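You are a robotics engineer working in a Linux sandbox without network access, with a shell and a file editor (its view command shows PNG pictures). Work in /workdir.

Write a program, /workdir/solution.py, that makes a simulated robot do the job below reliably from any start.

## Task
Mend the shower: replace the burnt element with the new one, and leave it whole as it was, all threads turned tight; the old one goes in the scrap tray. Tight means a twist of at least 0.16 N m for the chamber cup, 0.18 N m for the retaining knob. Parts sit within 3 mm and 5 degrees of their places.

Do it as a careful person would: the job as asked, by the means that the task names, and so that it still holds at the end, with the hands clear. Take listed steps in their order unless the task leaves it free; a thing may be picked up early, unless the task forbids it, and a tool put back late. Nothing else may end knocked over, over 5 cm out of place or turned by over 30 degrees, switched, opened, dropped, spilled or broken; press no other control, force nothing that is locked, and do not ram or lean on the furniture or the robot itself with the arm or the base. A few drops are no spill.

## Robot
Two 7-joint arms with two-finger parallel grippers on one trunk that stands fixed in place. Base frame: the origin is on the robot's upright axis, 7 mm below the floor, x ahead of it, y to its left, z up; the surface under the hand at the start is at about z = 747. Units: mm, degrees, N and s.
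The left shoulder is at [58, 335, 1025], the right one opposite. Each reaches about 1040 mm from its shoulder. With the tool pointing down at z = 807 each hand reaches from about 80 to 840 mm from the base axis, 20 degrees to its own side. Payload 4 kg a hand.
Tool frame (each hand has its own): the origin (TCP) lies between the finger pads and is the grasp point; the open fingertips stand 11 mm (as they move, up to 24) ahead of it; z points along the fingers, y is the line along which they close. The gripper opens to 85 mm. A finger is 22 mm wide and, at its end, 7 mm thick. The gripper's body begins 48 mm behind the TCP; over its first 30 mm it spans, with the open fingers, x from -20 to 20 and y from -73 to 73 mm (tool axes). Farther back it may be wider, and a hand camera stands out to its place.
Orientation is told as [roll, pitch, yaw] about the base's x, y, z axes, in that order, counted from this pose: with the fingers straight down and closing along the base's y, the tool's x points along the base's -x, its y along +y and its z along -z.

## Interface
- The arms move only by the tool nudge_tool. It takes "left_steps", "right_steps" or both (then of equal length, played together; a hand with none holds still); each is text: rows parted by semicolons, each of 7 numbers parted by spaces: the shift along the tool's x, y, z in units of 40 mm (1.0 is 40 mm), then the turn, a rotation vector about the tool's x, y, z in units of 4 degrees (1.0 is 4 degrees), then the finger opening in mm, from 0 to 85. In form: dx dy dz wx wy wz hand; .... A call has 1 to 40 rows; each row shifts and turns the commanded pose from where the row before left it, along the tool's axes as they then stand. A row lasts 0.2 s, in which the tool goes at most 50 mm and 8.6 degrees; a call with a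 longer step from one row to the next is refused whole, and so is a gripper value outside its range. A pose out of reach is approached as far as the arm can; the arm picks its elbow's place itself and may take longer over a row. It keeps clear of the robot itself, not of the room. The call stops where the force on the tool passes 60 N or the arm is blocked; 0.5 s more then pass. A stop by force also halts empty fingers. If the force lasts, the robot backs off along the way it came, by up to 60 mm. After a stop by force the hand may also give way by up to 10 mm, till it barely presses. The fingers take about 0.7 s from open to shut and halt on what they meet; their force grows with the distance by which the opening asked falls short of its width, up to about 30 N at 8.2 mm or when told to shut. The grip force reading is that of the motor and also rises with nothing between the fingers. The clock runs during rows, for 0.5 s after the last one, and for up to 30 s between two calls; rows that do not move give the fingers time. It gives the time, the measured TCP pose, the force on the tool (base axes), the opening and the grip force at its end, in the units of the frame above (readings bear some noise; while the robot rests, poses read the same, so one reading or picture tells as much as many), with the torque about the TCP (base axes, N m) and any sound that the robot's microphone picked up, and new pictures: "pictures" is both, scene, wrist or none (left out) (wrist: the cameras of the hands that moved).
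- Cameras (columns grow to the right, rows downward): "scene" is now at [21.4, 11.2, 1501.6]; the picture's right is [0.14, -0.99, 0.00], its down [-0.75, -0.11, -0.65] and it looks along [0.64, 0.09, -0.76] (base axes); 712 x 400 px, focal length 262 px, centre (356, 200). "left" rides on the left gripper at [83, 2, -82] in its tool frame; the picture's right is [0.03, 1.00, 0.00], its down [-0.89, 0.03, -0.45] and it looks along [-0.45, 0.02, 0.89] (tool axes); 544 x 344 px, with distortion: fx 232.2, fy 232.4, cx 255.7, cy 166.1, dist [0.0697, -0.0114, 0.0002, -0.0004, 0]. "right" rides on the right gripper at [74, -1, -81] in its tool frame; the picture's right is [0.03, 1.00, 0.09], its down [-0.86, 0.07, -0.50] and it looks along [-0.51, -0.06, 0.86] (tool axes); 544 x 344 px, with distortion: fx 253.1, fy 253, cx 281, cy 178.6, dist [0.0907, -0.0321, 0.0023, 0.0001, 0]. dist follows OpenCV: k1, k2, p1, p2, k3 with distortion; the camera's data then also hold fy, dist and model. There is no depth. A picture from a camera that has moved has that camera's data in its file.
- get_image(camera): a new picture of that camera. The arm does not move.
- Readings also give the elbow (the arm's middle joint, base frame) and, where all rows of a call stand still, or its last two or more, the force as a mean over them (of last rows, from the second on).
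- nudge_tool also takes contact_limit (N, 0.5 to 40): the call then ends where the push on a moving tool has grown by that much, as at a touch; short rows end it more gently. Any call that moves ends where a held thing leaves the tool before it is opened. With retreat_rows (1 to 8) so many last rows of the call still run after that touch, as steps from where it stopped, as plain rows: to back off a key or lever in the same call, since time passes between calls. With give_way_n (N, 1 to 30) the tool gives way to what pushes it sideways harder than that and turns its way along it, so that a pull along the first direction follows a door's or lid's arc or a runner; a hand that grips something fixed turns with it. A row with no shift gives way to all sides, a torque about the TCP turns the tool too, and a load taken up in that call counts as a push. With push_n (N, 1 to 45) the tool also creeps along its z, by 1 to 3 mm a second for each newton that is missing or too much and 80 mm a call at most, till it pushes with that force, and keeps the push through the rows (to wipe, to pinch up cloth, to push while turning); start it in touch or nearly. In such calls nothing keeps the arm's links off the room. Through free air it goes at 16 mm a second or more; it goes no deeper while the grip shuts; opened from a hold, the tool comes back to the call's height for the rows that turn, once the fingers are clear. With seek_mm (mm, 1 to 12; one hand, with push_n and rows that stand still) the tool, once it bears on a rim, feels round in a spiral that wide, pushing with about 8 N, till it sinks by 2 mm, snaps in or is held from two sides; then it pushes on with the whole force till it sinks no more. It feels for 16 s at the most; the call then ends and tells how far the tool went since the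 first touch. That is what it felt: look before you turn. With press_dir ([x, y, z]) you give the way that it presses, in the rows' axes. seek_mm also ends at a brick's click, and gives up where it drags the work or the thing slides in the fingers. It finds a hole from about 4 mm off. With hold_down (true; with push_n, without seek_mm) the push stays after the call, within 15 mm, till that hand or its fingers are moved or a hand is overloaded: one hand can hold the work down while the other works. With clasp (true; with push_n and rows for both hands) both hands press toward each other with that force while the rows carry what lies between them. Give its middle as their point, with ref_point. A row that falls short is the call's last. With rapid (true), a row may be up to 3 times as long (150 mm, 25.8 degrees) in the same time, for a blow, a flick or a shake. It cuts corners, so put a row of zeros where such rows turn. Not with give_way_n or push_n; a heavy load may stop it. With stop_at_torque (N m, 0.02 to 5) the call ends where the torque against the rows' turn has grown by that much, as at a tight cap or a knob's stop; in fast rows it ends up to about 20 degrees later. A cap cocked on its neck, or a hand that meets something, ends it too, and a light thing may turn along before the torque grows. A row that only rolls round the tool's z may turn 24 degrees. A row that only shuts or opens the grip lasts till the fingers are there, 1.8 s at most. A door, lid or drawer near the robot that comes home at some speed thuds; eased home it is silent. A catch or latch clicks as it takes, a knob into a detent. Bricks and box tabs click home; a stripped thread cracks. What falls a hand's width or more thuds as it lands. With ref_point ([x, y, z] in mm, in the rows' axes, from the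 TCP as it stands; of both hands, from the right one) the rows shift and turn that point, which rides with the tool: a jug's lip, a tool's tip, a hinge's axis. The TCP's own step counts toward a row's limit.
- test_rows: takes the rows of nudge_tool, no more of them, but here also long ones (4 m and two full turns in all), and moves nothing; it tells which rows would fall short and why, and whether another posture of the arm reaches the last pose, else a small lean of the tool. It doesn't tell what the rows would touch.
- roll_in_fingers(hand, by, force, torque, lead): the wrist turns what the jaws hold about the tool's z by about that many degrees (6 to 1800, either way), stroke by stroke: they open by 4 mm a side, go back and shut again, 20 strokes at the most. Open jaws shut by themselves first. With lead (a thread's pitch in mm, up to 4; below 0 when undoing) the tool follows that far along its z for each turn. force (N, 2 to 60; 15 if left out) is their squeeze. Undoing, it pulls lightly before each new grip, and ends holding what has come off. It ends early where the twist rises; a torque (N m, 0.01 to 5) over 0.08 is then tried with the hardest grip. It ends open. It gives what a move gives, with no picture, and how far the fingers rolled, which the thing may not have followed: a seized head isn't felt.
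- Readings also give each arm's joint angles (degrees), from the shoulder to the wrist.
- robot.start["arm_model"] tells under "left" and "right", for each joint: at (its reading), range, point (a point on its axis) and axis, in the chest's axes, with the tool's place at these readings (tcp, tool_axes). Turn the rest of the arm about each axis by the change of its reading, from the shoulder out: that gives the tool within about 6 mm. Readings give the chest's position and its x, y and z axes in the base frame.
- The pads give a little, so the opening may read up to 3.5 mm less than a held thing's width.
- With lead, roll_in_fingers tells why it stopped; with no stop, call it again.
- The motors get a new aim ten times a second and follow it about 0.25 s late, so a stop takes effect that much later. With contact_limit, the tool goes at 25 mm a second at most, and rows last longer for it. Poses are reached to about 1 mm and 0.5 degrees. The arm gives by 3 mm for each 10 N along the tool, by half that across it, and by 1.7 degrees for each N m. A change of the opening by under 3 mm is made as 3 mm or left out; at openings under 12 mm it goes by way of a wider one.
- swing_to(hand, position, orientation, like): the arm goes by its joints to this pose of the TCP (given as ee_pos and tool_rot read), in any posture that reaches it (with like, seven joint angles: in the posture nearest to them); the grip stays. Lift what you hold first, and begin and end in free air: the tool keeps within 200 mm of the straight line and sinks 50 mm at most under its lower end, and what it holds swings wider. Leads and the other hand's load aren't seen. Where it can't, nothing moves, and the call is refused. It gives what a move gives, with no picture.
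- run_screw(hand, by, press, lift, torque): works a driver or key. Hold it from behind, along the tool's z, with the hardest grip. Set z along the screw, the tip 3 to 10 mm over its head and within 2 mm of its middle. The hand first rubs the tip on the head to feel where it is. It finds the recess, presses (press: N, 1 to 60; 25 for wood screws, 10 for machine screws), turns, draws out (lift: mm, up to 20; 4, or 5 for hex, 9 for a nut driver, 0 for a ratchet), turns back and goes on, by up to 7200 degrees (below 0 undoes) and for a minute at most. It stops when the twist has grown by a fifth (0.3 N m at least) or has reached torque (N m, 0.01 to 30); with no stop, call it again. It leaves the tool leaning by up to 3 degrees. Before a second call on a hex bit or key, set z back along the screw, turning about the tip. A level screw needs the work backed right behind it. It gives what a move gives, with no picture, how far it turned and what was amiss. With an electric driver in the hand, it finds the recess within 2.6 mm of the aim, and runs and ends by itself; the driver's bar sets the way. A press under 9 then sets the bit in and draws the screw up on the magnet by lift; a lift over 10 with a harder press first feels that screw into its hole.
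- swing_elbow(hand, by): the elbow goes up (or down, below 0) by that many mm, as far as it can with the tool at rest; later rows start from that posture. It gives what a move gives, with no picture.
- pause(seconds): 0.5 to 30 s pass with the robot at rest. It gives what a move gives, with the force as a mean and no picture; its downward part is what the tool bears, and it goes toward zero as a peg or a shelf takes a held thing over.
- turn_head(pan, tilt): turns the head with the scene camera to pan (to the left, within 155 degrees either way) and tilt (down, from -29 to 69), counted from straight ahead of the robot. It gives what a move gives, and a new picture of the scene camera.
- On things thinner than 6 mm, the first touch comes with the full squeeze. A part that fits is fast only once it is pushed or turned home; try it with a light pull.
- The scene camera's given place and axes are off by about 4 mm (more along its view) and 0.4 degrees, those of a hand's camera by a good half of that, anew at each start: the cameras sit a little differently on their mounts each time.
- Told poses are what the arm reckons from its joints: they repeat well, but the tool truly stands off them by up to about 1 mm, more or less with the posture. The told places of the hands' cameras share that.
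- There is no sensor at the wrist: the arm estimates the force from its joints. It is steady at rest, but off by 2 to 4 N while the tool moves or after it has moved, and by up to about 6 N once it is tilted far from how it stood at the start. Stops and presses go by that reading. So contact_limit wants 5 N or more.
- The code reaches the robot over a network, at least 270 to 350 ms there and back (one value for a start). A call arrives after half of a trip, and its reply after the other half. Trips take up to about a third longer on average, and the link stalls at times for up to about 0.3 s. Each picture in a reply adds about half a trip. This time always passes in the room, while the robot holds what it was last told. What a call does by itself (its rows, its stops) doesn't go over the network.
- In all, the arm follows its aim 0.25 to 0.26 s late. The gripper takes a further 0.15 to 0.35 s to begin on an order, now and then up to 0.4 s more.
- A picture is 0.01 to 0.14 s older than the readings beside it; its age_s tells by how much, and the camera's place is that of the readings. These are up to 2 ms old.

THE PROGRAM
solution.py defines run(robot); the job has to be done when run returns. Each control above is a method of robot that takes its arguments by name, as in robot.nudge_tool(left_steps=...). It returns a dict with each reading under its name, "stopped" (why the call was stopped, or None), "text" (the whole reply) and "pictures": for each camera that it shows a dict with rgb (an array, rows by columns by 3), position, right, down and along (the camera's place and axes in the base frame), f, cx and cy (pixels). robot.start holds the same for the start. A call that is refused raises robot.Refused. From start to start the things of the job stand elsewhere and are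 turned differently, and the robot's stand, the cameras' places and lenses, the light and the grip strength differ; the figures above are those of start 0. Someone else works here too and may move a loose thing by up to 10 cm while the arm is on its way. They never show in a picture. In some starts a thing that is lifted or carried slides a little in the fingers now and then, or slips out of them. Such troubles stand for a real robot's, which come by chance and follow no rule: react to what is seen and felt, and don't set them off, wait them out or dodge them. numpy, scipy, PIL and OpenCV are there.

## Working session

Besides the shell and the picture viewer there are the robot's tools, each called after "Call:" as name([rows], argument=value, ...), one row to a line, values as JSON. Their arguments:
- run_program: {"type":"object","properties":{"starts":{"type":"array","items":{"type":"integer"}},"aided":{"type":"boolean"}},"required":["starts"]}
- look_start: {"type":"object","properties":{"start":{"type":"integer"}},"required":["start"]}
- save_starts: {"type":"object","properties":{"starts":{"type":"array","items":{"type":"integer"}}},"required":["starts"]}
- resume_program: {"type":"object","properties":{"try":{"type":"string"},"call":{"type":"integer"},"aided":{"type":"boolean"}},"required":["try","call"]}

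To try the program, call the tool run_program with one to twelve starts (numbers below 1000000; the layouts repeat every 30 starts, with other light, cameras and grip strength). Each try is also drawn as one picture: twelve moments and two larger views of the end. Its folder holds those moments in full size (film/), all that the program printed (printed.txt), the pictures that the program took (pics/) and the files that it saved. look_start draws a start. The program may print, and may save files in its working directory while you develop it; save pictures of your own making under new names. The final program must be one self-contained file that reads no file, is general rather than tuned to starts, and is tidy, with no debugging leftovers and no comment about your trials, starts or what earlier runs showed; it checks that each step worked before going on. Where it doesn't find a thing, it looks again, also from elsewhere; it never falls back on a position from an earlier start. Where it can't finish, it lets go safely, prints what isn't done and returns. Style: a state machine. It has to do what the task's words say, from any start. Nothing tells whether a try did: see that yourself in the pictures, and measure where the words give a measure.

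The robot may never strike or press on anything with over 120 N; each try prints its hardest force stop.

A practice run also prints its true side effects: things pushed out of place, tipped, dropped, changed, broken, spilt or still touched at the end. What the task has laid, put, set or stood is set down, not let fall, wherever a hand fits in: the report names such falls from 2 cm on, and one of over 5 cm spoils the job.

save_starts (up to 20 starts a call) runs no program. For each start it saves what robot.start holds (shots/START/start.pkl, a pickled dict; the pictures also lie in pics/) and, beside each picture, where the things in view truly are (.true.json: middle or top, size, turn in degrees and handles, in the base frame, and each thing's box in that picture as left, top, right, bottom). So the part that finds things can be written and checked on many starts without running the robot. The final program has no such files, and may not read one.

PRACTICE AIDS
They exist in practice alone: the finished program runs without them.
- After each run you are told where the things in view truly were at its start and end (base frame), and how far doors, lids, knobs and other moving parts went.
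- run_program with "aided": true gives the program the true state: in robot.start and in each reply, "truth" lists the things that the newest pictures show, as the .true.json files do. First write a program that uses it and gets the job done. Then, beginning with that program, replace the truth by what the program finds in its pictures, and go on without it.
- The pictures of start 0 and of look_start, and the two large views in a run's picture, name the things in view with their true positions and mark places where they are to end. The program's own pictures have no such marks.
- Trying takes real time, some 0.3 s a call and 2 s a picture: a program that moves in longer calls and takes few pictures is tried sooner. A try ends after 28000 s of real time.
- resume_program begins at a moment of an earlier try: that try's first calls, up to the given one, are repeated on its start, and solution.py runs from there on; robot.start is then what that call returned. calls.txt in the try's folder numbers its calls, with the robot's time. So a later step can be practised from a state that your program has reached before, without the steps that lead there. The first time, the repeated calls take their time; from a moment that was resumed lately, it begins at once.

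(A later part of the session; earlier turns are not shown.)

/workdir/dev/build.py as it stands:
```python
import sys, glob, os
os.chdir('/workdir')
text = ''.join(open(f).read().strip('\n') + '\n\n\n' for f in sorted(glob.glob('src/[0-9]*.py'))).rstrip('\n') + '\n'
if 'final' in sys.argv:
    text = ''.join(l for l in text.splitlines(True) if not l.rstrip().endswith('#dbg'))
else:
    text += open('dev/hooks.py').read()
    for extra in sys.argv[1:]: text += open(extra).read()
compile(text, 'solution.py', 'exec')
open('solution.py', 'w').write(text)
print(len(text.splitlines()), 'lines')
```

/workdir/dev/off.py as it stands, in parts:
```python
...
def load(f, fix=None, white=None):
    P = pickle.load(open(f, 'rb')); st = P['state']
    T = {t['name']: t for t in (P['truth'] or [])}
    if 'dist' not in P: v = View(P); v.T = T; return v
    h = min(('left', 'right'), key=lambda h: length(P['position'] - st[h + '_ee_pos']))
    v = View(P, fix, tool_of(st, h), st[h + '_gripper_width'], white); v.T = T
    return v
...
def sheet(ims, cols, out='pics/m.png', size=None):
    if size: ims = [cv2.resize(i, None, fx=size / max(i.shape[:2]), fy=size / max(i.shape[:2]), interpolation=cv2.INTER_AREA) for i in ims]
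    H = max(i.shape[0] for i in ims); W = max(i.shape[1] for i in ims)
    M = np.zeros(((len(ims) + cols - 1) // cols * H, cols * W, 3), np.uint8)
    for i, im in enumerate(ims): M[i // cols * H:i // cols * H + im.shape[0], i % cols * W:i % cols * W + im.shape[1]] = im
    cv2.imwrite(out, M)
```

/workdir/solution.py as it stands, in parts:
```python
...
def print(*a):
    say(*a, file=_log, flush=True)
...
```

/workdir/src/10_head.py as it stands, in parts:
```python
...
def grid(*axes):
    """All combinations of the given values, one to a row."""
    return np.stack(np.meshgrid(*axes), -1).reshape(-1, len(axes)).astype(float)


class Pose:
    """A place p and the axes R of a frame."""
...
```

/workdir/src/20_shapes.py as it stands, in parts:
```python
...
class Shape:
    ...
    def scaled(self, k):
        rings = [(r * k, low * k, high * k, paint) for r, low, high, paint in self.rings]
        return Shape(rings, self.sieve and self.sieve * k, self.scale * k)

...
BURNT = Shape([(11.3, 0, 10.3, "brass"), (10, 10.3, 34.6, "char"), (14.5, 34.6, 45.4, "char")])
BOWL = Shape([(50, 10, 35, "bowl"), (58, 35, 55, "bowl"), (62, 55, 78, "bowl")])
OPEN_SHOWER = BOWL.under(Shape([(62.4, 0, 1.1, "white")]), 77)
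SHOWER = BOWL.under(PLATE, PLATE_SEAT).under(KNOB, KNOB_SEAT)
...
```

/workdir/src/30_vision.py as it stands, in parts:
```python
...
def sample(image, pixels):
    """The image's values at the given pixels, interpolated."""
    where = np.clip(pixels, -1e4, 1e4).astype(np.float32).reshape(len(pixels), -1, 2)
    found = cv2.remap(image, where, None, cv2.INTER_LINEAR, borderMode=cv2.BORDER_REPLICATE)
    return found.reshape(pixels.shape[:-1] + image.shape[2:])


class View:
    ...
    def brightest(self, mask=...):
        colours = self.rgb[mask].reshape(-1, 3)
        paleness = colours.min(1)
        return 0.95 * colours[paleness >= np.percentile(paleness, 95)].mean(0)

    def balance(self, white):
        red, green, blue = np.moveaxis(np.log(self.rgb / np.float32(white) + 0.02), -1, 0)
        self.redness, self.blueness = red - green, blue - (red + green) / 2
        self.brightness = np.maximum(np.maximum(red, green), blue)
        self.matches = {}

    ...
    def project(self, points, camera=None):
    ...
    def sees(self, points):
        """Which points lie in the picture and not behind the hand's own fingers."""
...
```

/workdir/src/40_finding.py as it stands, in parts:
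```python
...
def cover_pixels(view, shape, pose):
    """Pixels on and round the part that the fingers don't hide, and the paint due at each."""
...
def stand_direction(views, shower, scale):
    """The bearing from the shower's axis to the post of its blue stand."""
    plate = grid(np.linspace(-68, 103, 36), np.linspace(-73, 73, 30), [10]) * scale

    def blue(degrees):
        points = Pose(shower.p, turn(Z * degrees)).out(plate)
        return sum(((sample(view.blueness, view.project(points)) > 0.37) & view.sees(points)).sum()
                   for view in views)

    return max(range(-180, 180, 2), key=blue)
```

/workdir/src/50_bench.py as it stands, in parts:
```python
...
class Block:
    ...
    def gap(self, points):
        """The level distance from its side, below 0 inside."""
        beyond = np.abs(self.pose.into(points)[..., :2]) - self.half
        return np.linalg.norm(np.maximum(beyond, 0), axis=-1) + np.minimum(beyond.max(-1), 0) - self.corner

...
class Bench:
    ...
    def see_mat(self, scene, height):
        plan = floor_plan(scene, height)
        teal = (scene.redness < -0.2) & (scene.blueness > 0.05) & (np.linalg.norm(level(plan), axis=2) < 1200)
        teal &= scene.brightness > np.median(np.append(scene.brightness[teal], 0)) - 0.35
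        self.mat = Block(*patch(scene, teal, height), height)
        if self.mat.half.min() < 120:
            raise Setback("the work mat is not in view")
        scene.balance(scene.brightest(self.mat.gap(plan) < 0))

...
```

View /workdir/pics/m.png

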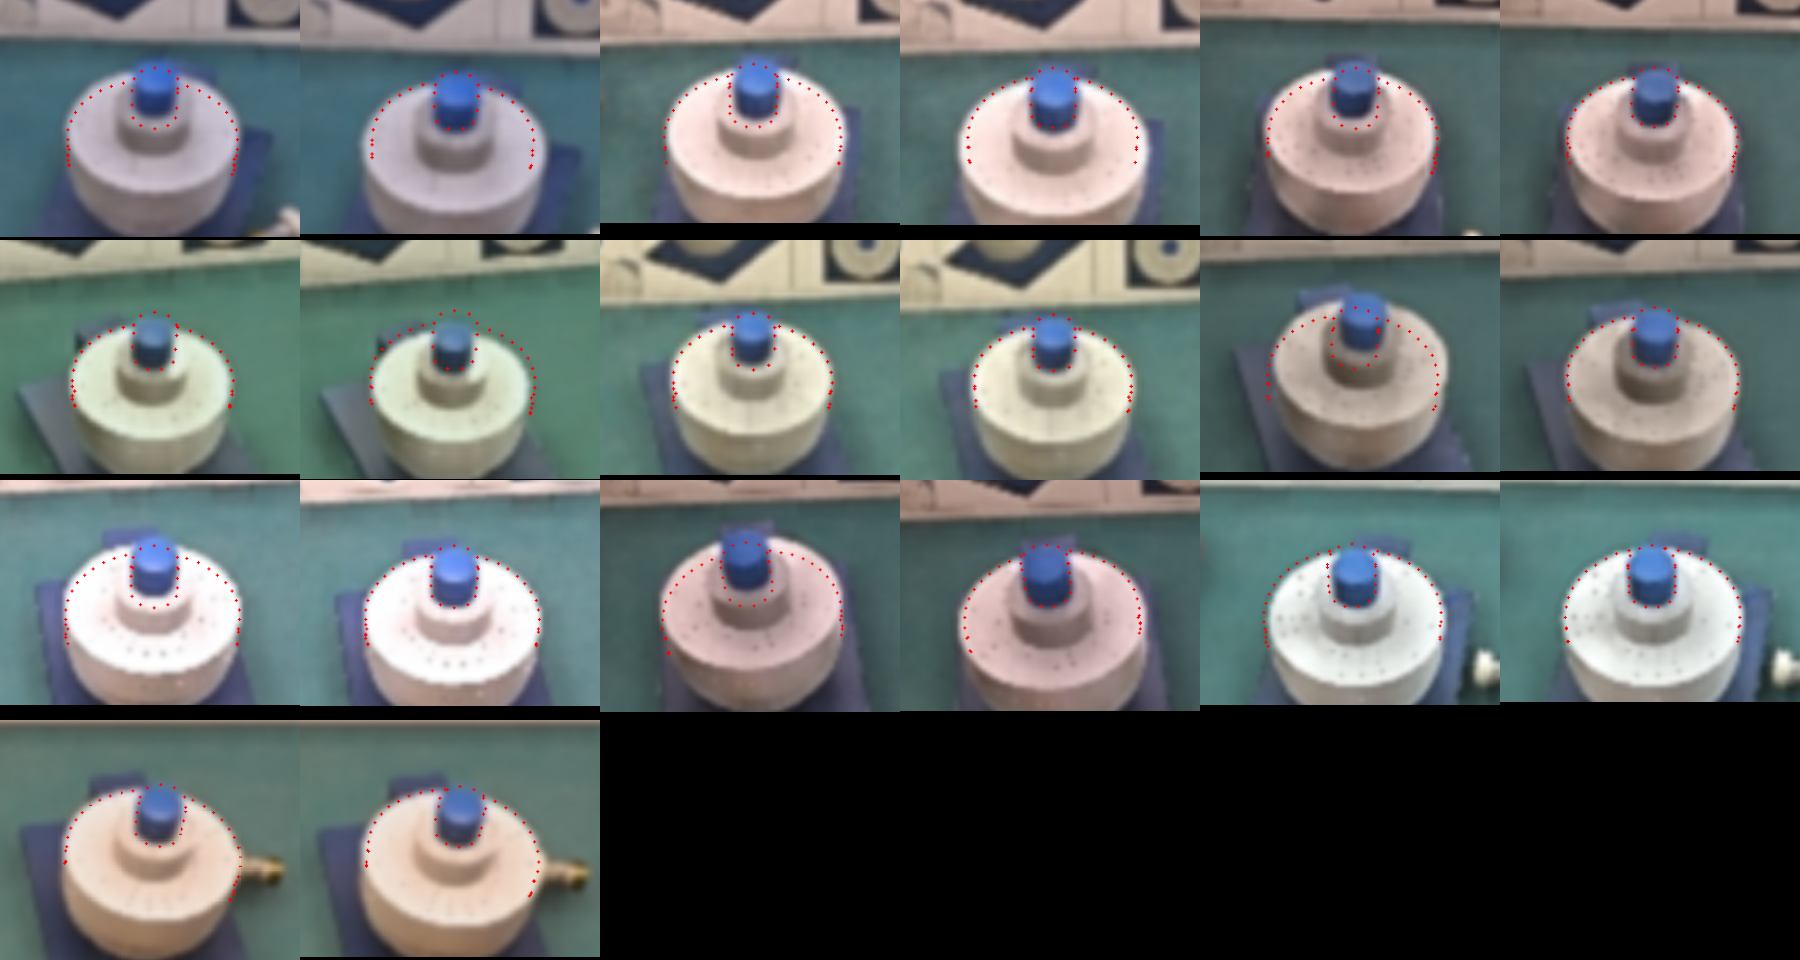

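```bash
cd /workdir && python3 - <<'E'
import re
def sub(f,a,b):
    s=open(f).read(); assert s.count(a)==1,(f,a,s.count(a)); open(f,'w').write(s.replace(a,b))
sub('src/20_shapes.py','(50, 10, 35, "bowl")','(50, 0, 35, "bowl")')
sub('src/50_bench.py','''        scene.balance(scene.brightest(self.mat.gap(plan) < 0))''','''        scene.rgb[self.mat.gap(plan) > 120] = 0
        scene.balance(scene.brightest(self.mat.gap(plan) < 0))''')
E
cat > dev/sub.py <<'E'
def sub(f,a,b):
    s=open(f).read(); assert s.count(a)==1,(f,a,s.count(a)); open(f,'w').write(s.replace(a,b))
E
cat > /tmp/sd.py <<'E'
exec(open('/workdir/dev/off.py').read())
FX=pickle.load(open('dev/fix.pkl','rb')); EL=pickle.load(open('dev/el.pkl','rb'))
ims=[]
for d in sorted(glob.glob('runs/015_*')):
    scene=load(d+'/s0.pkl')
    p,R,s=FX[d[-2:],'right']; fix=Pose(p,R); s=EL[d[-2:]][2]
    k=scene.T['retaining knob']; true=Pose([*k['centre'][:2],k['foot_top_z'][1]-SHOWER.height*s])
    vs=[load(f'{d}/right{i}.pkl',fix) for i in range(4)]
    pixels, paints = cover_pixels(vs[0], SHOWER.scaled(s), true)
    white = np.percentile(sample(vs[0].rgb, pixels[paints == "white"]), 20, axis=0) / 0.86
    if d[-2:] in ('34','36','39'):
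      for v in vs:
        v.balance(white)
        ims.append(v.rgb.astype(np.uint8)[...,::-1])
      for v in vs:
        ims.append(np.dstack([np.clip(v.blueness*400,0,255),np.clip(v.blueness*400,0,255),255*(v.blueness>0.37)]).astype(np.uint8))
sheet(ims,4,size=400)
E
python3 /tmp/sd.py
```

```text
(no output)
```

View /workdir/pics/m.png

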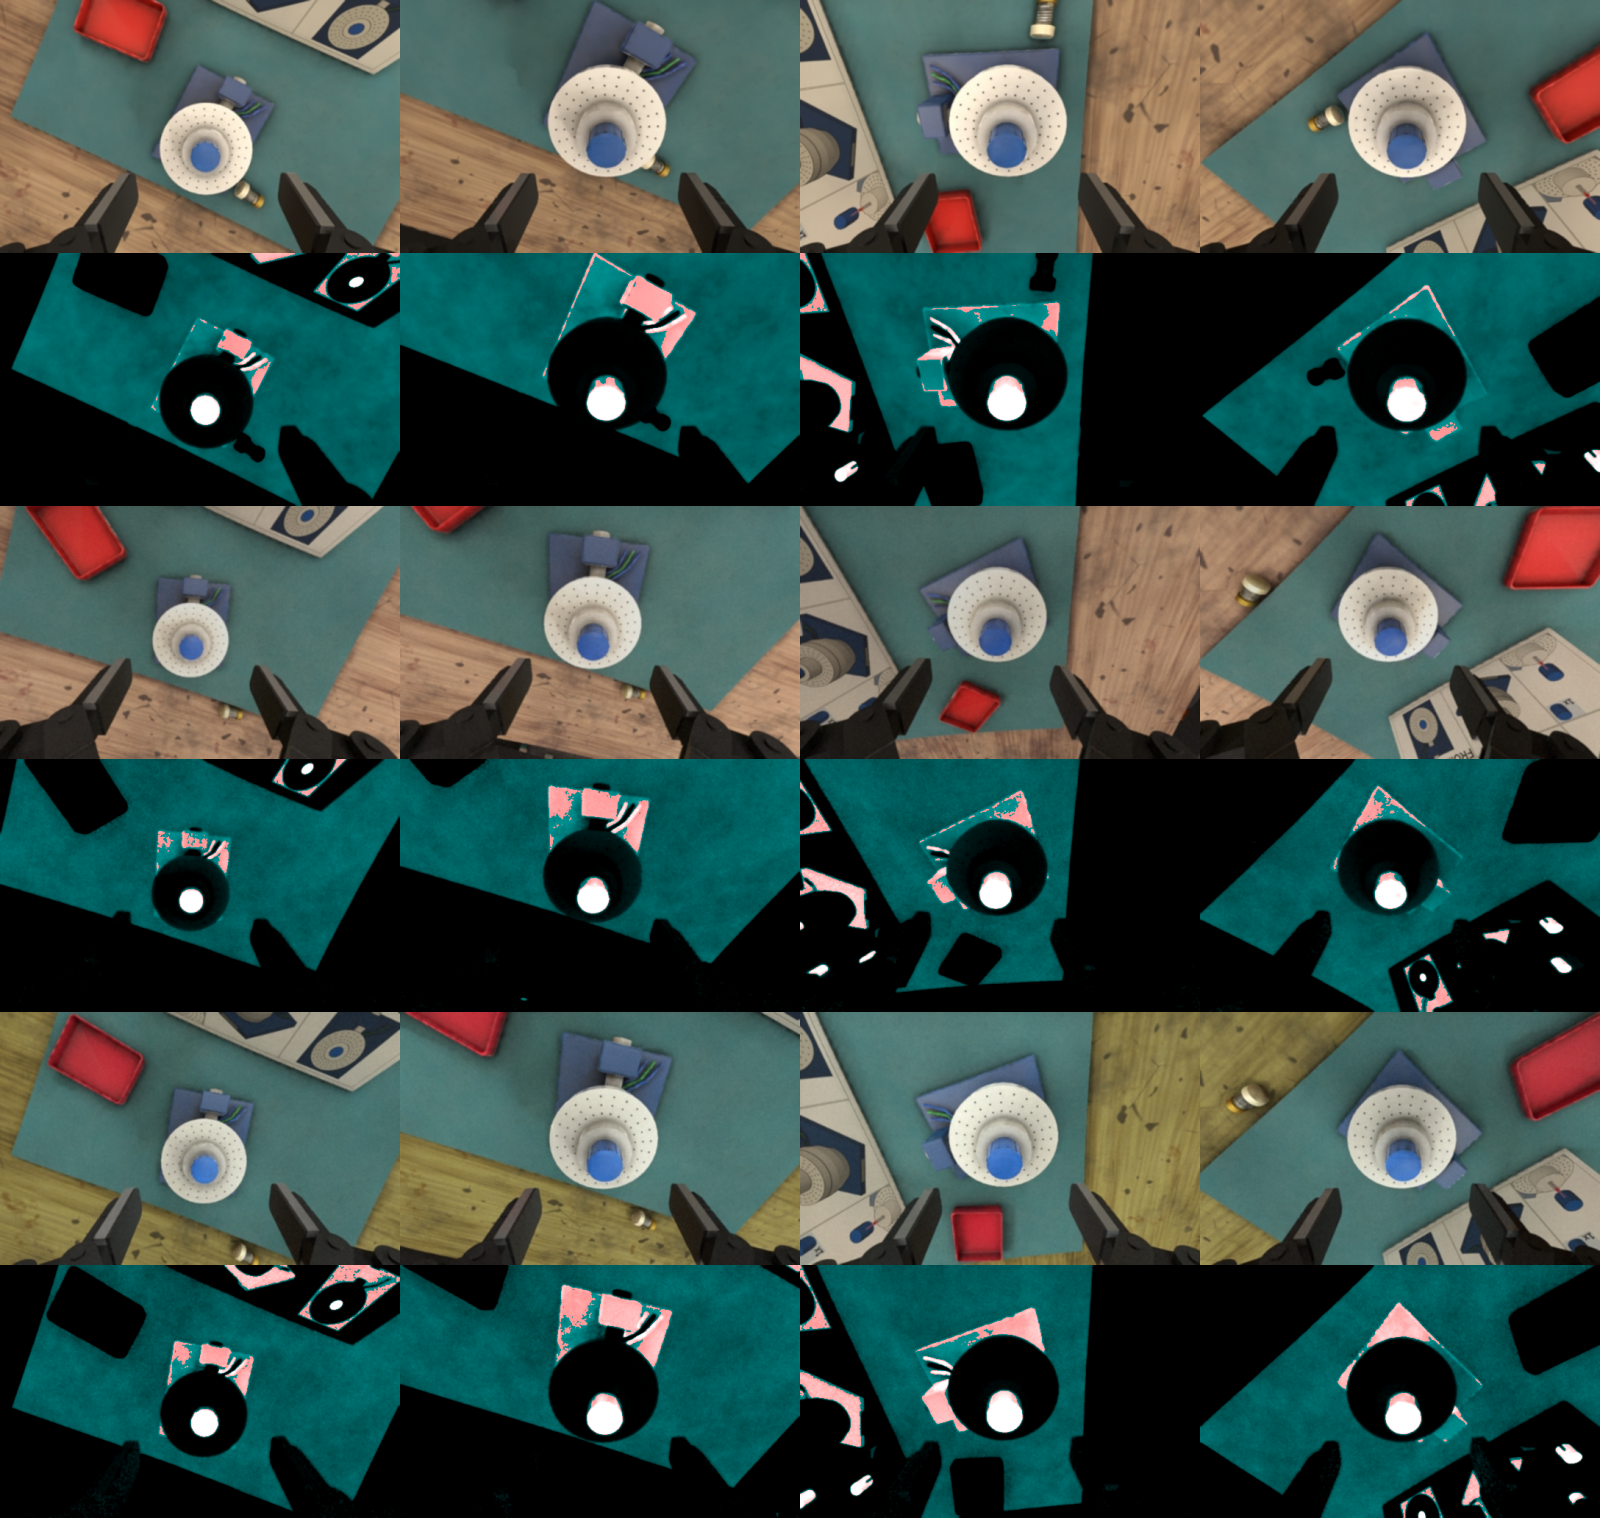

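```bash
cd /workdir && python3 - <<'E'
exec(open('dev/sub.py').read())
sub('src/40_finding.py','''    plate = grid(np.linspace(-68, 103, 36), np.linspace(-73, 73, 30), [10]) * scale
''','''    plate = grid(np.linspace(-68, 103, 36), np.linspace(-73, 73, 30), [10]) * scale
    masks = [np.float32(view.blueness > np.maximum(0.15, -view.redness)) for view in views]
''')
sub('src/40_finding.py','''        return sum(((sample(view.blueness, view.project(points)) > 0.37) & view.sees(points)).sum()
                   for view in views)''','''        return sum(sample(mask, view.project(points)) @ view.sees(points) for view, mask in zip(views, masks))''')
E
python3 /tmp/sc.py
```

```text
31 [-3.7  -0.76 25.46] [ 2.51  0.51 26.57] dir -20 -20.0 mat [338.86 260.65] leaf 215 [237.48  95.5 ] tray [-6.83 -1.69] [65.12 50.26] 0.9
    el [ 0.04  1.02 -3.95] 1 like 0.66 0.2s    el [-0.11 -0.69 -1.23] 0 like 0.64 0.3s    el [ 1.16  1.4  -0.77] 2 like 0.60 0.2s
33 [-0.58 -3.05 17.  ] [ 1.86  0.53 19.12] dir -8 -6.0 mat [255.64 338.08] leaf 197 [ 92.42 233.99] tray [-4.85  2.2 ] [66.36 49.62] 0.8
    el [ -6.41  -2.82 -12.81] 20 like 0.52 0.3s    el [ -6.75  -0.05 -12.89] 21 like 0.55 0.2s    el [ 0.14  1.18 -1.13] 1 like 0.62 0.3s
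34 [ 9.98  0.98 -5.1 ] [-2.05 -0.   -9.45] dir -4 -4.0 mat [329.07 253.39] leaf 208 [218.5   88.89] tray [-7.53 -0.53] [60.98 50.23] 0.9
    el [-0.26  2.16 -4.04] 3 like 0.67 0.2s    el [-2.24 -2.17 -6.16] 8 like 0.65 0.3s    el [1.17 1.47 4.45] 12 like 0.56 0.3s
36 [  5.15   1.02 -12.65] [ -1.81  -1.26 -13.57] dir 22 23.0 mat [270.03 339.72] leaf 221 [ 94.46 219.32] tray [-6.05 -3.63] [65.95 50.49] 0.9
    el [-1.36  0.34 -0.33] 2 like 0.51 0.2s    el [-1.73 -0.23 -1.69] 2 like 0.60 0.2s    el [-0.73  1.02 -0.05] 4 like 0.59 0.2s
37 [13.62  1.4  -8.23] [ 0.12 -0.65  0.31] dir 10 12.0 mat [250.52 324.68] leaf 180 [ 88.7  220.79] tray [-7.11 -0.34] [44.08 64.6 ] 0.9
    el [2.05 1.48 1.85] 11 like 0.57 0.3s    el [-0.52 -0.41 -0.82] 1 like 0.65 0.2s    el [ 0.93  0.17 -2.48] 2 like 0.51 0.3s
39 [11.11 -6.35  2.51] [-1.25 -1.1  -7.58] dir 14 14.0 mat [265.83 335.49] leaf 199 [ 94.71 227.44] tray [-7.89  2.41] [63.95 51.18] 0.9
    el [-1.83  0.69 -6.3 ] 2 like 0.53 0.3s    el [-0.71  0.31 -2.77] 1 like 0.51 0.2s    el [0.65 1.8  0.47] 5 like 0.51 0.2s
48 [10.47 -0.28 -8.3 ] [ -2.33  -0.42 -15.23] dir 8 8.0 mat [267.01 342.88] leaf 207 [ 96.47 233.59] tray [-5.02 -0.69] [51.59 62.71] 0.8
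    el [ 0.21 -0.2   0.94] 2 like 0.51 0.3s    el [-1.69  0.1  -2.32] 3 like 0.51 0.2s    el [ 0.21  6.5  -8.63] 14 like 0.41 0.3s
52 [-7.64 -2.87 28.07] [ 1.47  1.39 15.84] dir 6 7.0 mat [282.27 332.35] leaf 203 [104.67 233.81] tray [-6.53 -1.15] [67.02 45.44] 0.9
    el [ 2.95  0.88 -0.62] 3 like 0.68 0.2s    el [ 0.12 -0.05 -1.7 ] 1 like 0.60 0.3s    el [ 1.7   2.91 -0.88] 3 like 0.64 0.2s
56 [-14.01  -4.06  20.11] [ 2.3   0.95 15.91] dir -10 -11.0 mat [341.24 258.82] leaf 232 [222.14  92.22] tray [-4.88 -1.71] [61.96 52.22] 0.8
    el [ 0.81  2.18 -2.78] 3 like 0.65 0.2s    el [-2.4  -3.1  -6.06] 10 like 0.68 0.3s    el [  2.05   8.83 -12.91] 9 like 0.66 0.3s
58 [-11.36   3.8   18.07] [ 0.96  0.74 11.37] dir 8 8.0 mat [265.97 343.81] leaf 236 [ 93.27 224.13] tray [-2.04 -2.48] [51.67 61.16] 0.9
    el [ 3.43  5.19 -9.89] 12 like 0.54 0.3s    el [-1.03 -0.28 -3.06] 3 like 0.52 0.3s    el [  2.69   7.69 -14.35] 13 like 0.58 0.2s
```

View /workdir/pics/m.png

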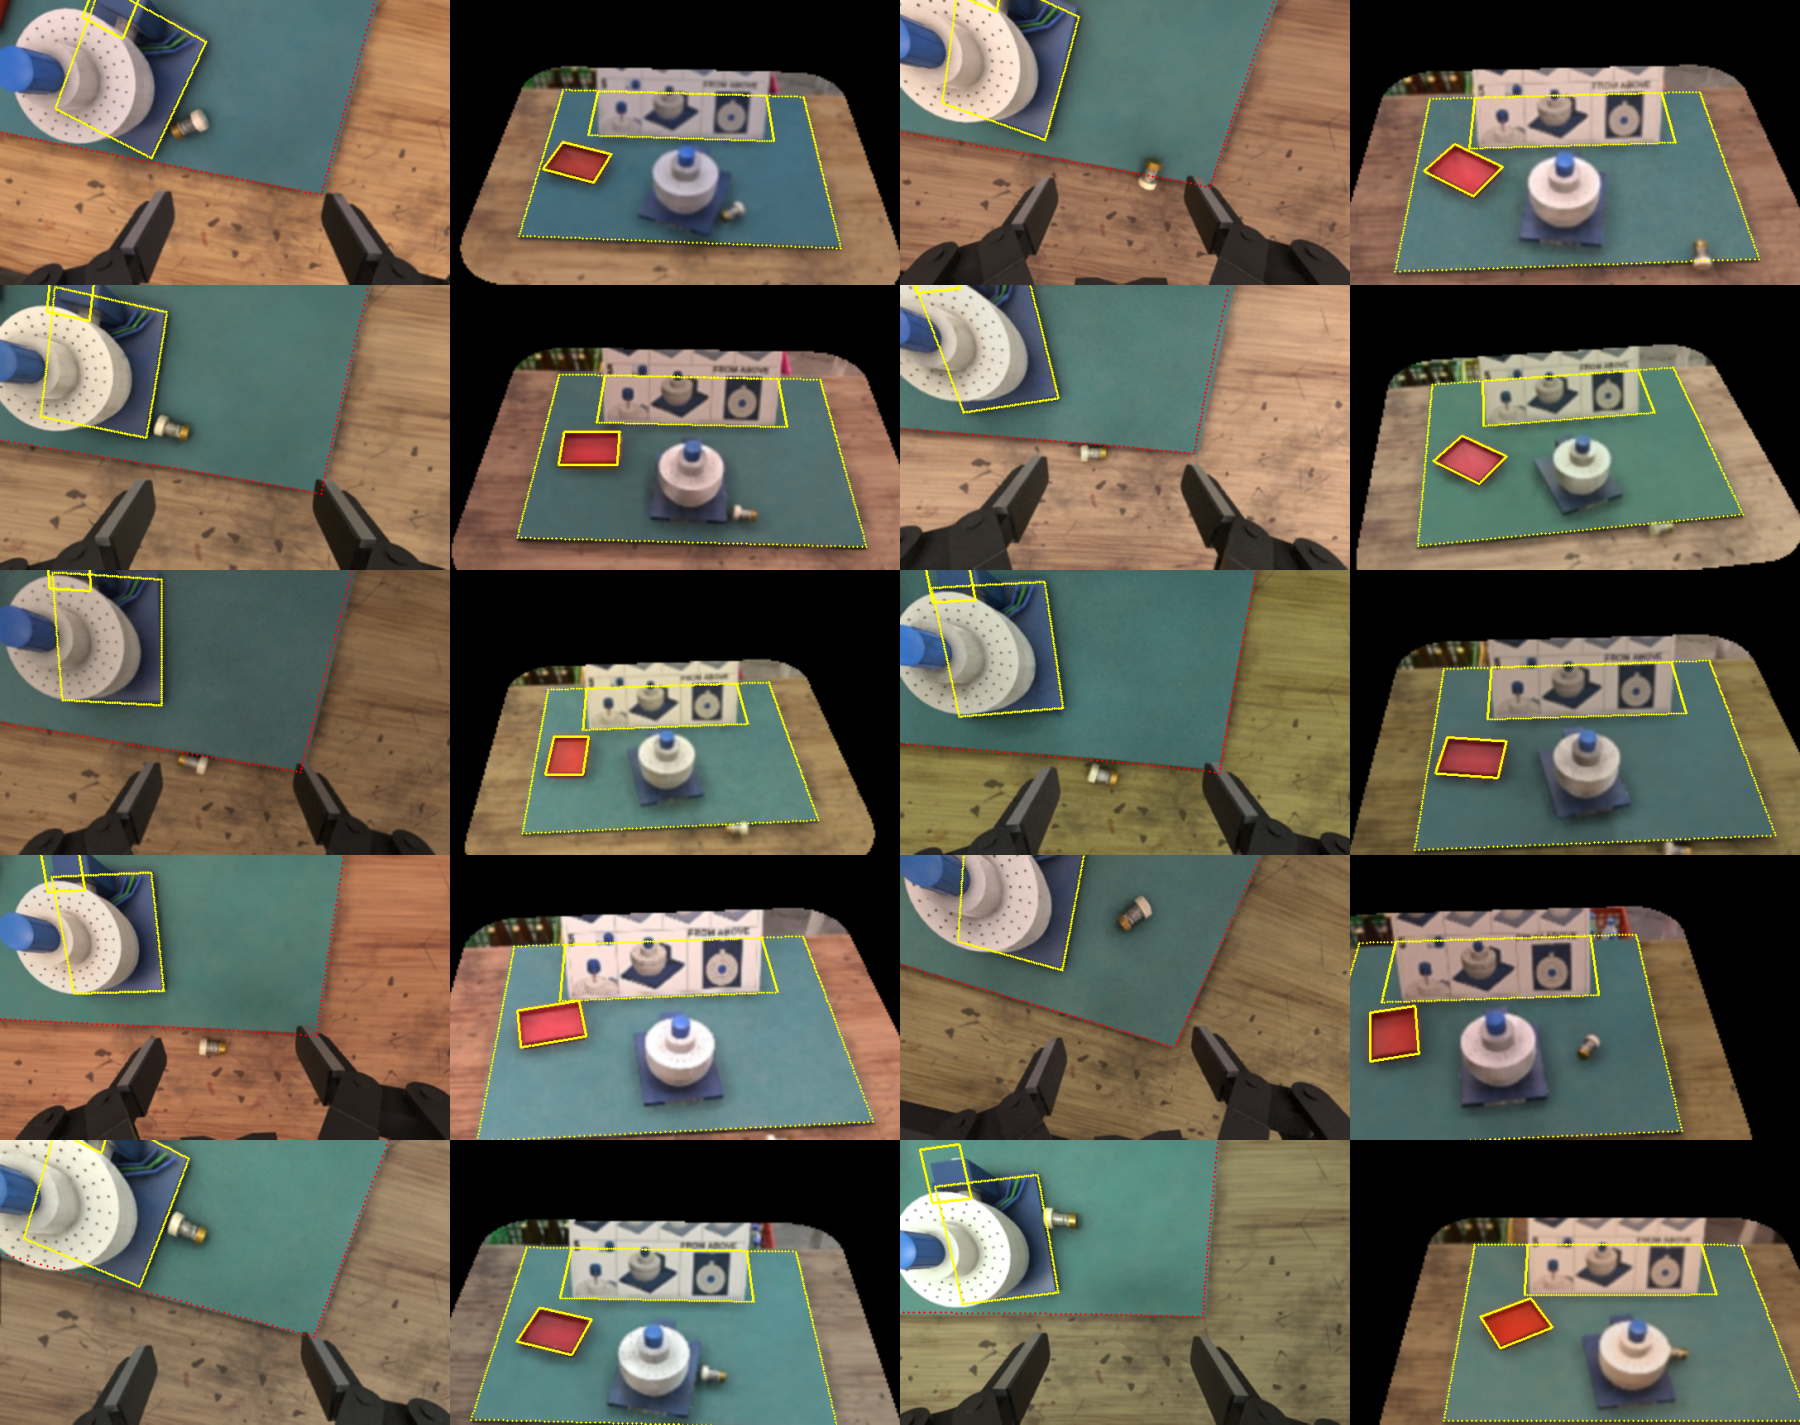

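```bash
cd /workdir && python3 dev/build.py && python3 -c "
import pickle;s=pickle.load(open('shots/1/start.pkl','rb'));print([k for k in s])"; python3 -m pyflakes solution.py 2>&1 | head
```

```text
1544 lines
['stopped', 'text', 'time_s', 'left_ee_pos', 'left_tool_rot', 'left_ft_force', 'left_ft_torque', 'left_gripper_width', 'left_finger_force', 'left_joint angles', 'left_elbow', 'right_ee_pos', 'right_tool_rot', 'right_ft_force', 'right_ft_torque', 'right_gripper_width', 'right_finger_force', 'right_joint angles', 'right_elbow', 'chest position', 'chest axes', 'head pan, tilt', 'pictures', 'arm_model']
python3.13: No module named pyflakes
```

Call:
run_program(starts=[0], aided=true)

```text
start 0: the program crashed; ended at 80 s after 32 calls; force stops 0; side effects: none; picture: runs/016_start0/film.png
truly, at the start (base frame, mm): spray plate middle [660.0, 42.0, 859.0], turned -94.0 degrees; new element middle [614.0, -224.0, 772.0], turned -106.0 degrees; retaining knob middle [660.0, 42.0, 894.0], turned -94.0 degrees; scrap tray top [782.0, 273.0, 762.0], turned 49.0 degrees; clamped shower body middle [682.0, 40.0, 798.0], turned -94.0 degrees
truly, at the end (base frame, mm): spray plate middle [660.0, 42.0, 859.0], turned -94.0 degrees; new element middle [614.0, -224.0, 772.0], turned -106.0 degrees; retaining knob middle [660.0, 42.0, 894.0], turned -94.0 degrees; scrap tray top [782.0, 273.0, 762.0], turned 49.0 degrees; clamped shower body middle [682.0, 40.0, 798.0], turned -94.0 degrees; shower work board middle [801.0, 40.0, 752.0], turned -97.0 degrees; shower leaflet middle [965.0, 21.0, 888.0], turned -97.0 degrees; scrap tray middle [782.0, 273.0, 769.0], turned 49.0 degrees
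Traceback (most recent call last):
  File "solution.py", line 1498, in run
    Repair(robot).run()
    ~~~~~~~~~~~~~~~~~^^
  File "solution.py", line 1267, in run
    state = state()
  File "solution.py", line 1291, in look_around
    views = self.use(hand).survey()
  File "solution.py", line 943, in survey
    self.white = np.percentile(sample(views[0].rgb, pixels[paints == "white"]), 20, axis=0) / 0.86
                               ~~~~~~^^^^^^^^^^^^^^^^^^^^^^^^^^^^^^^^^^^^^^^^^
  File "solution.py", line 244, in sample
    where = np.clip(pixels, -1e4, 1e4).astype(np.float32).reshape(len(pixels), -1, 2)
ValueError: cannot reshape array of size 0 into shape (0,newaxis,2)
```

```bash
cd /workdir && cut -c1-260 runs/016_start0/log.txt; ls runs/016_start0 runs/016_start0/pics
```

```text
[0 0] STATE look_around
[1 8]   . swing l 1  p [419.8, 419.7, 1029.2] r [0.0, 0.0, -166.1] F [0.6, -0.4, 1.5] Tz 0.06 w 85.1 0.0 j [-17, 10, -3, 98, 0, 71, 0] 
[2 16]   . swing r 1  p [420.3, -419.8, 1030.1] r [-0.1, -0.1, 166.3] F [0.1, -0.6, 0.0] Tz 0.03 w 85.1 0.1 j [-13, 10, 1, 98, 0, 72, 1] 
[3 18]   . turn_head {'pan': 0, 'tilt': 52}
[3 18] guess [672.57  44.2  754.6 ] [-0.01  0.    1.  ] sup 0.88 score 0.59
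[3 18] guess [654.21  41.37 769.97] [-0.    0.01  1.  ] sup 0.97 score 0.65
[3 18] guess [848.4  163.04 751.9 ] [0.01 0.01 1.  ] sup 0.31 score 0.06
[3 18] guess [953.32 -18.81 749.97] [ 0.02 -0.01  1.  ] sup 0.44 score 0.07
[3 18] tray [784.49 272.64 768.  ] [67.69 48.12] True T:[782.0, 273.0, 762.0] yaw 49.0 tilt None z None size 120.0
[3 18] bench [654.21  41.37 769.97] 0.0 mat [810.57  41.15 750.  ] [329.63 271.28] leaflet gap 220 [237.52  99.18] 
[4 22]   . nudge l 14  p [590.2, 70.9, 1015.6] r [0.1, 0.0, 154.0] F [-1.6, -0.3, -0.6] Tz 0.12 w 85.1 0.2 j [20, 42, -13, 52, 9, 87, -5] 
[4 22]    track [-1.04 -1.05 -0.67] [-0.09  0.04 -0.1 ]
[5 22]   . get_image {'camera': 'left'}
[5 22] guess [663.12  42.   767.31] [-0. -0.  1.] sup 1.00 score 0.82
[5 22] guess [666.63  42.31 767.69] [-0.05 -0.01  1.  ] sup 0.83 score 0.67
[5 22] guess [636.23  47.3  763.01] [-0.04 -0.02  1.  ] sup 0.29 score 0.05
[5 22] guess [237.18 238.15 770.32] [-0. -0.  1.] sup 0.00 score 0.00
[6 25]   . nudge l 5  p [662.5, 42.2, 963.5] r [0.1, 0.0, 154.6] F [-2.4, -0.3, 0.1] Tz 0.1 w 85.1 0.1 j [23, 58, -11, 29, 10, 94, -3] 
[6 25]    track [-0.31  0.29 -0.1 ] [-0.09  0.04  0.14]
[7 25]   . get_image {'camera': 'left'}
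[8 28]   . nudge l 6  p [663.0, 42.2, 964.2] r [-0.3, -0.1, 34.2] F [-0.7, 0.3, 0.6] Tz 0.19 w 85.1 0.0 j [19, 59, -29, 29, 25, 95, 113] 
[9 28]   . get_image {'camera': 'left'}
[10 34]   . nudge l 11  p [662.6, 41.7, 963.7] r [0.0, -0.1, -85.2] F [-0.1, -0.5, 0.3] Tz 0.09 w 85.1 0.1 j [33, 58, 35, 30, -30, 96, -111] 
[11 34]   . get_image {'camera': 'left'}
[12 37]   . nudge l 1  p [662.7, 41.6, 963.7] r [0.0, -0.1, -85.5] F [0.5, -0.1, 0.7] Tz 0.12 w 0.0 22.7 j [33, 58, 35, 30, -30, 96, -111] 
[13 38]   . nudge l 3  p [660.5, 42.1, 948.4] r [-0.1, -0.1, -85.5] F [-1.1, -1.3, 0.8] Tz 0.17 w 0.0 23.0 j [34, 58, 35, 34, -29, 93, -110] 
[13 38]    track [-0.17 -0.16 -0.77] [-0.11  0.09  0.09]
[14 40]   . swing l 1 {'by': 150} p [660.5, 42.0, 949.4] r [0.0, -0.1, -85.5] F [1.0, -0.3, 0.9] Tz 0.13 w 0.0 24.0 j [32, 57, 24, 34, -20, 92, -113]  left hand out of reach, approached as far as the arm can: row 1
[15 43]   . nudge l 20 {'contact_limit': 6.0} p [660.7, 42.3, 932.3] r [0.0, -0.1, -85.5] F [-2.6, -0.4, 1.4] Tz 0.26 w 0.0 23.5 j [32, 57, 24, 36, -20, 89, -113] CONTACT
[16 44]   . nudge l 1  p [660.3, 42.5, 948.7] r [0.0, -0.1, -85.5] F [-0.9, 1.5, -1.7] Tz 0.07 w 0.0 22.7 j [32, 57, 24, 34, -20, 92, -113] 
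[16 44]    track [-0.37  0.24 -0.47] [-0.1  -0.01  0.09]
[17 46]   . nudge l 1  p [660.9, 42.1, 949.6] r [0.0, -0.1, -85.5] F [-1.9, 1.4, -2.0] Tz 0.04 w 85.1 0.0 j [32, 57, 24, 34, -20, 92, -113] 
[17 46] touch height-top -0.89
[17 46] survey [660.67  42.26 908.28] scale 1.028 1.028 D 127.5 [0.48 1.73 0.94] [197.75 187.06 178.98] sup 0.93 T:[660.0, 42.0, 894.0] yaw -94.0 tilt 0 z [880.0, 909.0] size 33.0 T:[660.0, 42.0, 859.0] yaw -94.0 tilt 0 z [839.0, 880.0] size 128.0
[18 52]   . nudge l 21  p [419.9, 419.7, 1029.4] r [0.2, 0.1, -165.7] F [-1.1, -1.0, -0.9] Tz 0.1 w 85.1 0.0 j [-1, 10, 16, 99, -3, 71, 3] 
[18 52]    track [-0.07 -0.22 -0.3 ] [-0.17 -0.15  0.26]
[19 56]   . nudge r 16  p [595.5, 4.1, 1016.6] r [0.0, 0.1, -148.4] F [-0.9, -1.1, 0.8] Tz 0.01 w 85.1 0.1 j [28, 50, -12, 36, 10, 95, -4] 
[19 56]    track [ 0.64 -0.16  0.33] [ 0.05 -0.08 -0.42]
[20 56]   . get_image {'camera': 'right'}
[20 56] guess [659.37  45.61 767.87] [-0.   -0.01  1.  ] sup 1.00 score 0.00
[20 56] guess [668.74  49.66 768.8 ] [-0.13 -0.06  0.99] sup 0.71 score 0.41
[20 56] guess [630.17  32.56 773.8 ] [ 0.   -0.02  1.  ] sup 0.25 score 0.05
[20 56] guess [221.26 246.63 769.97] [0. 0. 1.] sup 0.00 score 0.00
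[21 59]   . nudge r 5  p [660.4, 44.7, 964.5] r [-0.2, 6.8, -147.9] F [0.0, -0.4, -0.3] Tz -0.07 w 85.1 0.0 j [29, 59, -12, 27, 10, 88, -2] 
[21 59]    track [ 1.35 -0.34  0.14] [0.06 0.27 0.06]
[22 59]   . get_image {'camera': 'right'}
[23 62]   . nudge r 6  p [660.4, 43.7, 963.7] r [-5.8, -3.5, 91.9] F [0.7, -2.0, 0.7] Tz 0.13 w 85.1 0.1 j [40, 59, 37, 29, -33, 90, -111] 
[24 62]   . get_image {'camera': 'right'}
[25 67]   . nudge r 11  p [659.7, 45.1, 964.7] r [6.2, -3.3, -28.0] F [0.6, -0.7, 0.0] Tz 0.03 w 85.1 0.0 j [24, 62, -42, 27, 38, 90, 110] 
[26 67]   . get_image {'camera': 'right'}
[27 70]   . nudge r 1  p [660.1, 44.9, 965.0] r [6.2, -3.3, -28.3] F [0.7, -0.8, 0.1] Tz 0.01 w 0.0 23.7 j [24, 62, -42, 27, 38, 90, 110] 
[28 71]   . nudge r 3  p [659.7, 40.0, 948.5] r [5.1, -3.0, -28.3] F [0.0, -1.5, 0.5] Tz 0.05 w 0.0 24.5 j [23, 62, -42, 29, 38, 89, 110] 
[28 71]    track [ 1.6  -0.58  0.35] [-0.09  0.04  0.03]
[29 73]   . swing r 1 {'by': 150} p [659.3, 40.0, 949.5] r [5.2, -3.0, -28.3] F [1.0, -0.6, 0.5] Tz -0.06 w 0.0 24.3 j [27, 60, -23, 29, 20, 87, 114]  right hand out of reach, approached as far as the arm can: row 1
[30 77]   . nudge r 20 {'contact_limit': 6.0} p [659.4, 40.5, 933.5] r [5.1, -3.0, -28.3] F [-0.1, -2.2, 2.0] Tz 0.07 w 0.0 24.8 j [27, 60, -20, 32, 18, 84, 115] CONTACT
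[31 78]   . nudge r 1  p [659.1, 40.5, 948.1] r [5.2, -3.0, -28.2] F [0.7, -1.4, 0.3] Tz 0.04 w 0.0 24.2 j [27, 60, -20, 29, 18, 87, 115] 
[31 78]    track [ 1.   -0.08 -0.05] [-0.   -0.    0.14]
[32 80]   . nudge r 1  p [659.3, 40.4, 948.0] r [5.2, -3.0, -28.5] F [-0.1, -0.7, 0.2] Tz 0.04 w 85.1 0.1 j [27, 60, -20, 29, 18, 87, 115] 
[32 80] touch height-top 0.15
runs/016_start0:
calls.txt
film
film.png
log.txt
pics
printed.txt
solution.py

runs/016_start0/pics:
000_left.json
000_left.png
000_right.json
000_right.png
000_scene.json
000_scene.png
005_scene.json
005_scene.png
007_left.json
007_left.png
010_left.json
010_left.png
012_left.json
012_left.png
015_left.json
015_left.png
027_right.json
027_right.png
030_right.json
030_right.png
032_right.json
032_right.png
035_right.json
035_right.png
```

```bash
cd /workdir && cat dev/mont.py | head -30; python3 - <<'E'
import cv2,numpy as np
d='runs/016_start0/pics/'
a=[cv2.imread(d+n+'.png') for n in ('007_left','010_left','027_right','030_right')]
cv2.imwrite('pics/m.png',np.vstack([np.hstack(a[:2]),np.hstack(a[2:])]))
E
```

```text
import sys,pickle,cv2,numpy as np
# usage: mont.py out cols scale files...
out,cols,sc=sys.argv[1],int(sys.argv[2]),float(sys.argv[3])
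ims=[]
for f in sys.argv[4:]:
    crop=None
    if '@' in f: f,c=f.split('@'); crop=[int(x) for x in c.split(',')]
    im=pickle.load(open(f,'rb'))['rgb'][...,::-1] if f.endswith('pkl') else cv2.imread(f)
    if crop: im=im[crop[1]:crop[3],crop[0]:crop[2]]
    im=cv2.resize(np.ascontiguousarray(im),None,fx=sc,fy=sc,interpolation=cv2.INTER_CUBIC if sc>=1 else cv2.INTER_AREA)
    cv2.putText(im,'/'.join(f.split('/')[-2:]),(5,14),0,0.45,(0,255,255),1)
    ims.append(im)
H=max(i.shape[0] for i in ims);W=max(i.shape[1] for i in ims)
rows=(len(ims)+cols-1)//cols
M=np.zeros((rows*H,cols*W,3),np.uint8)
for i,im in enumerate(ims): M[i//cols*H:i//cols*H+im.shape[0],i%cols*W:i%cols*W+im.shape[1]]=im
cv2.imwrite(out,M)
```

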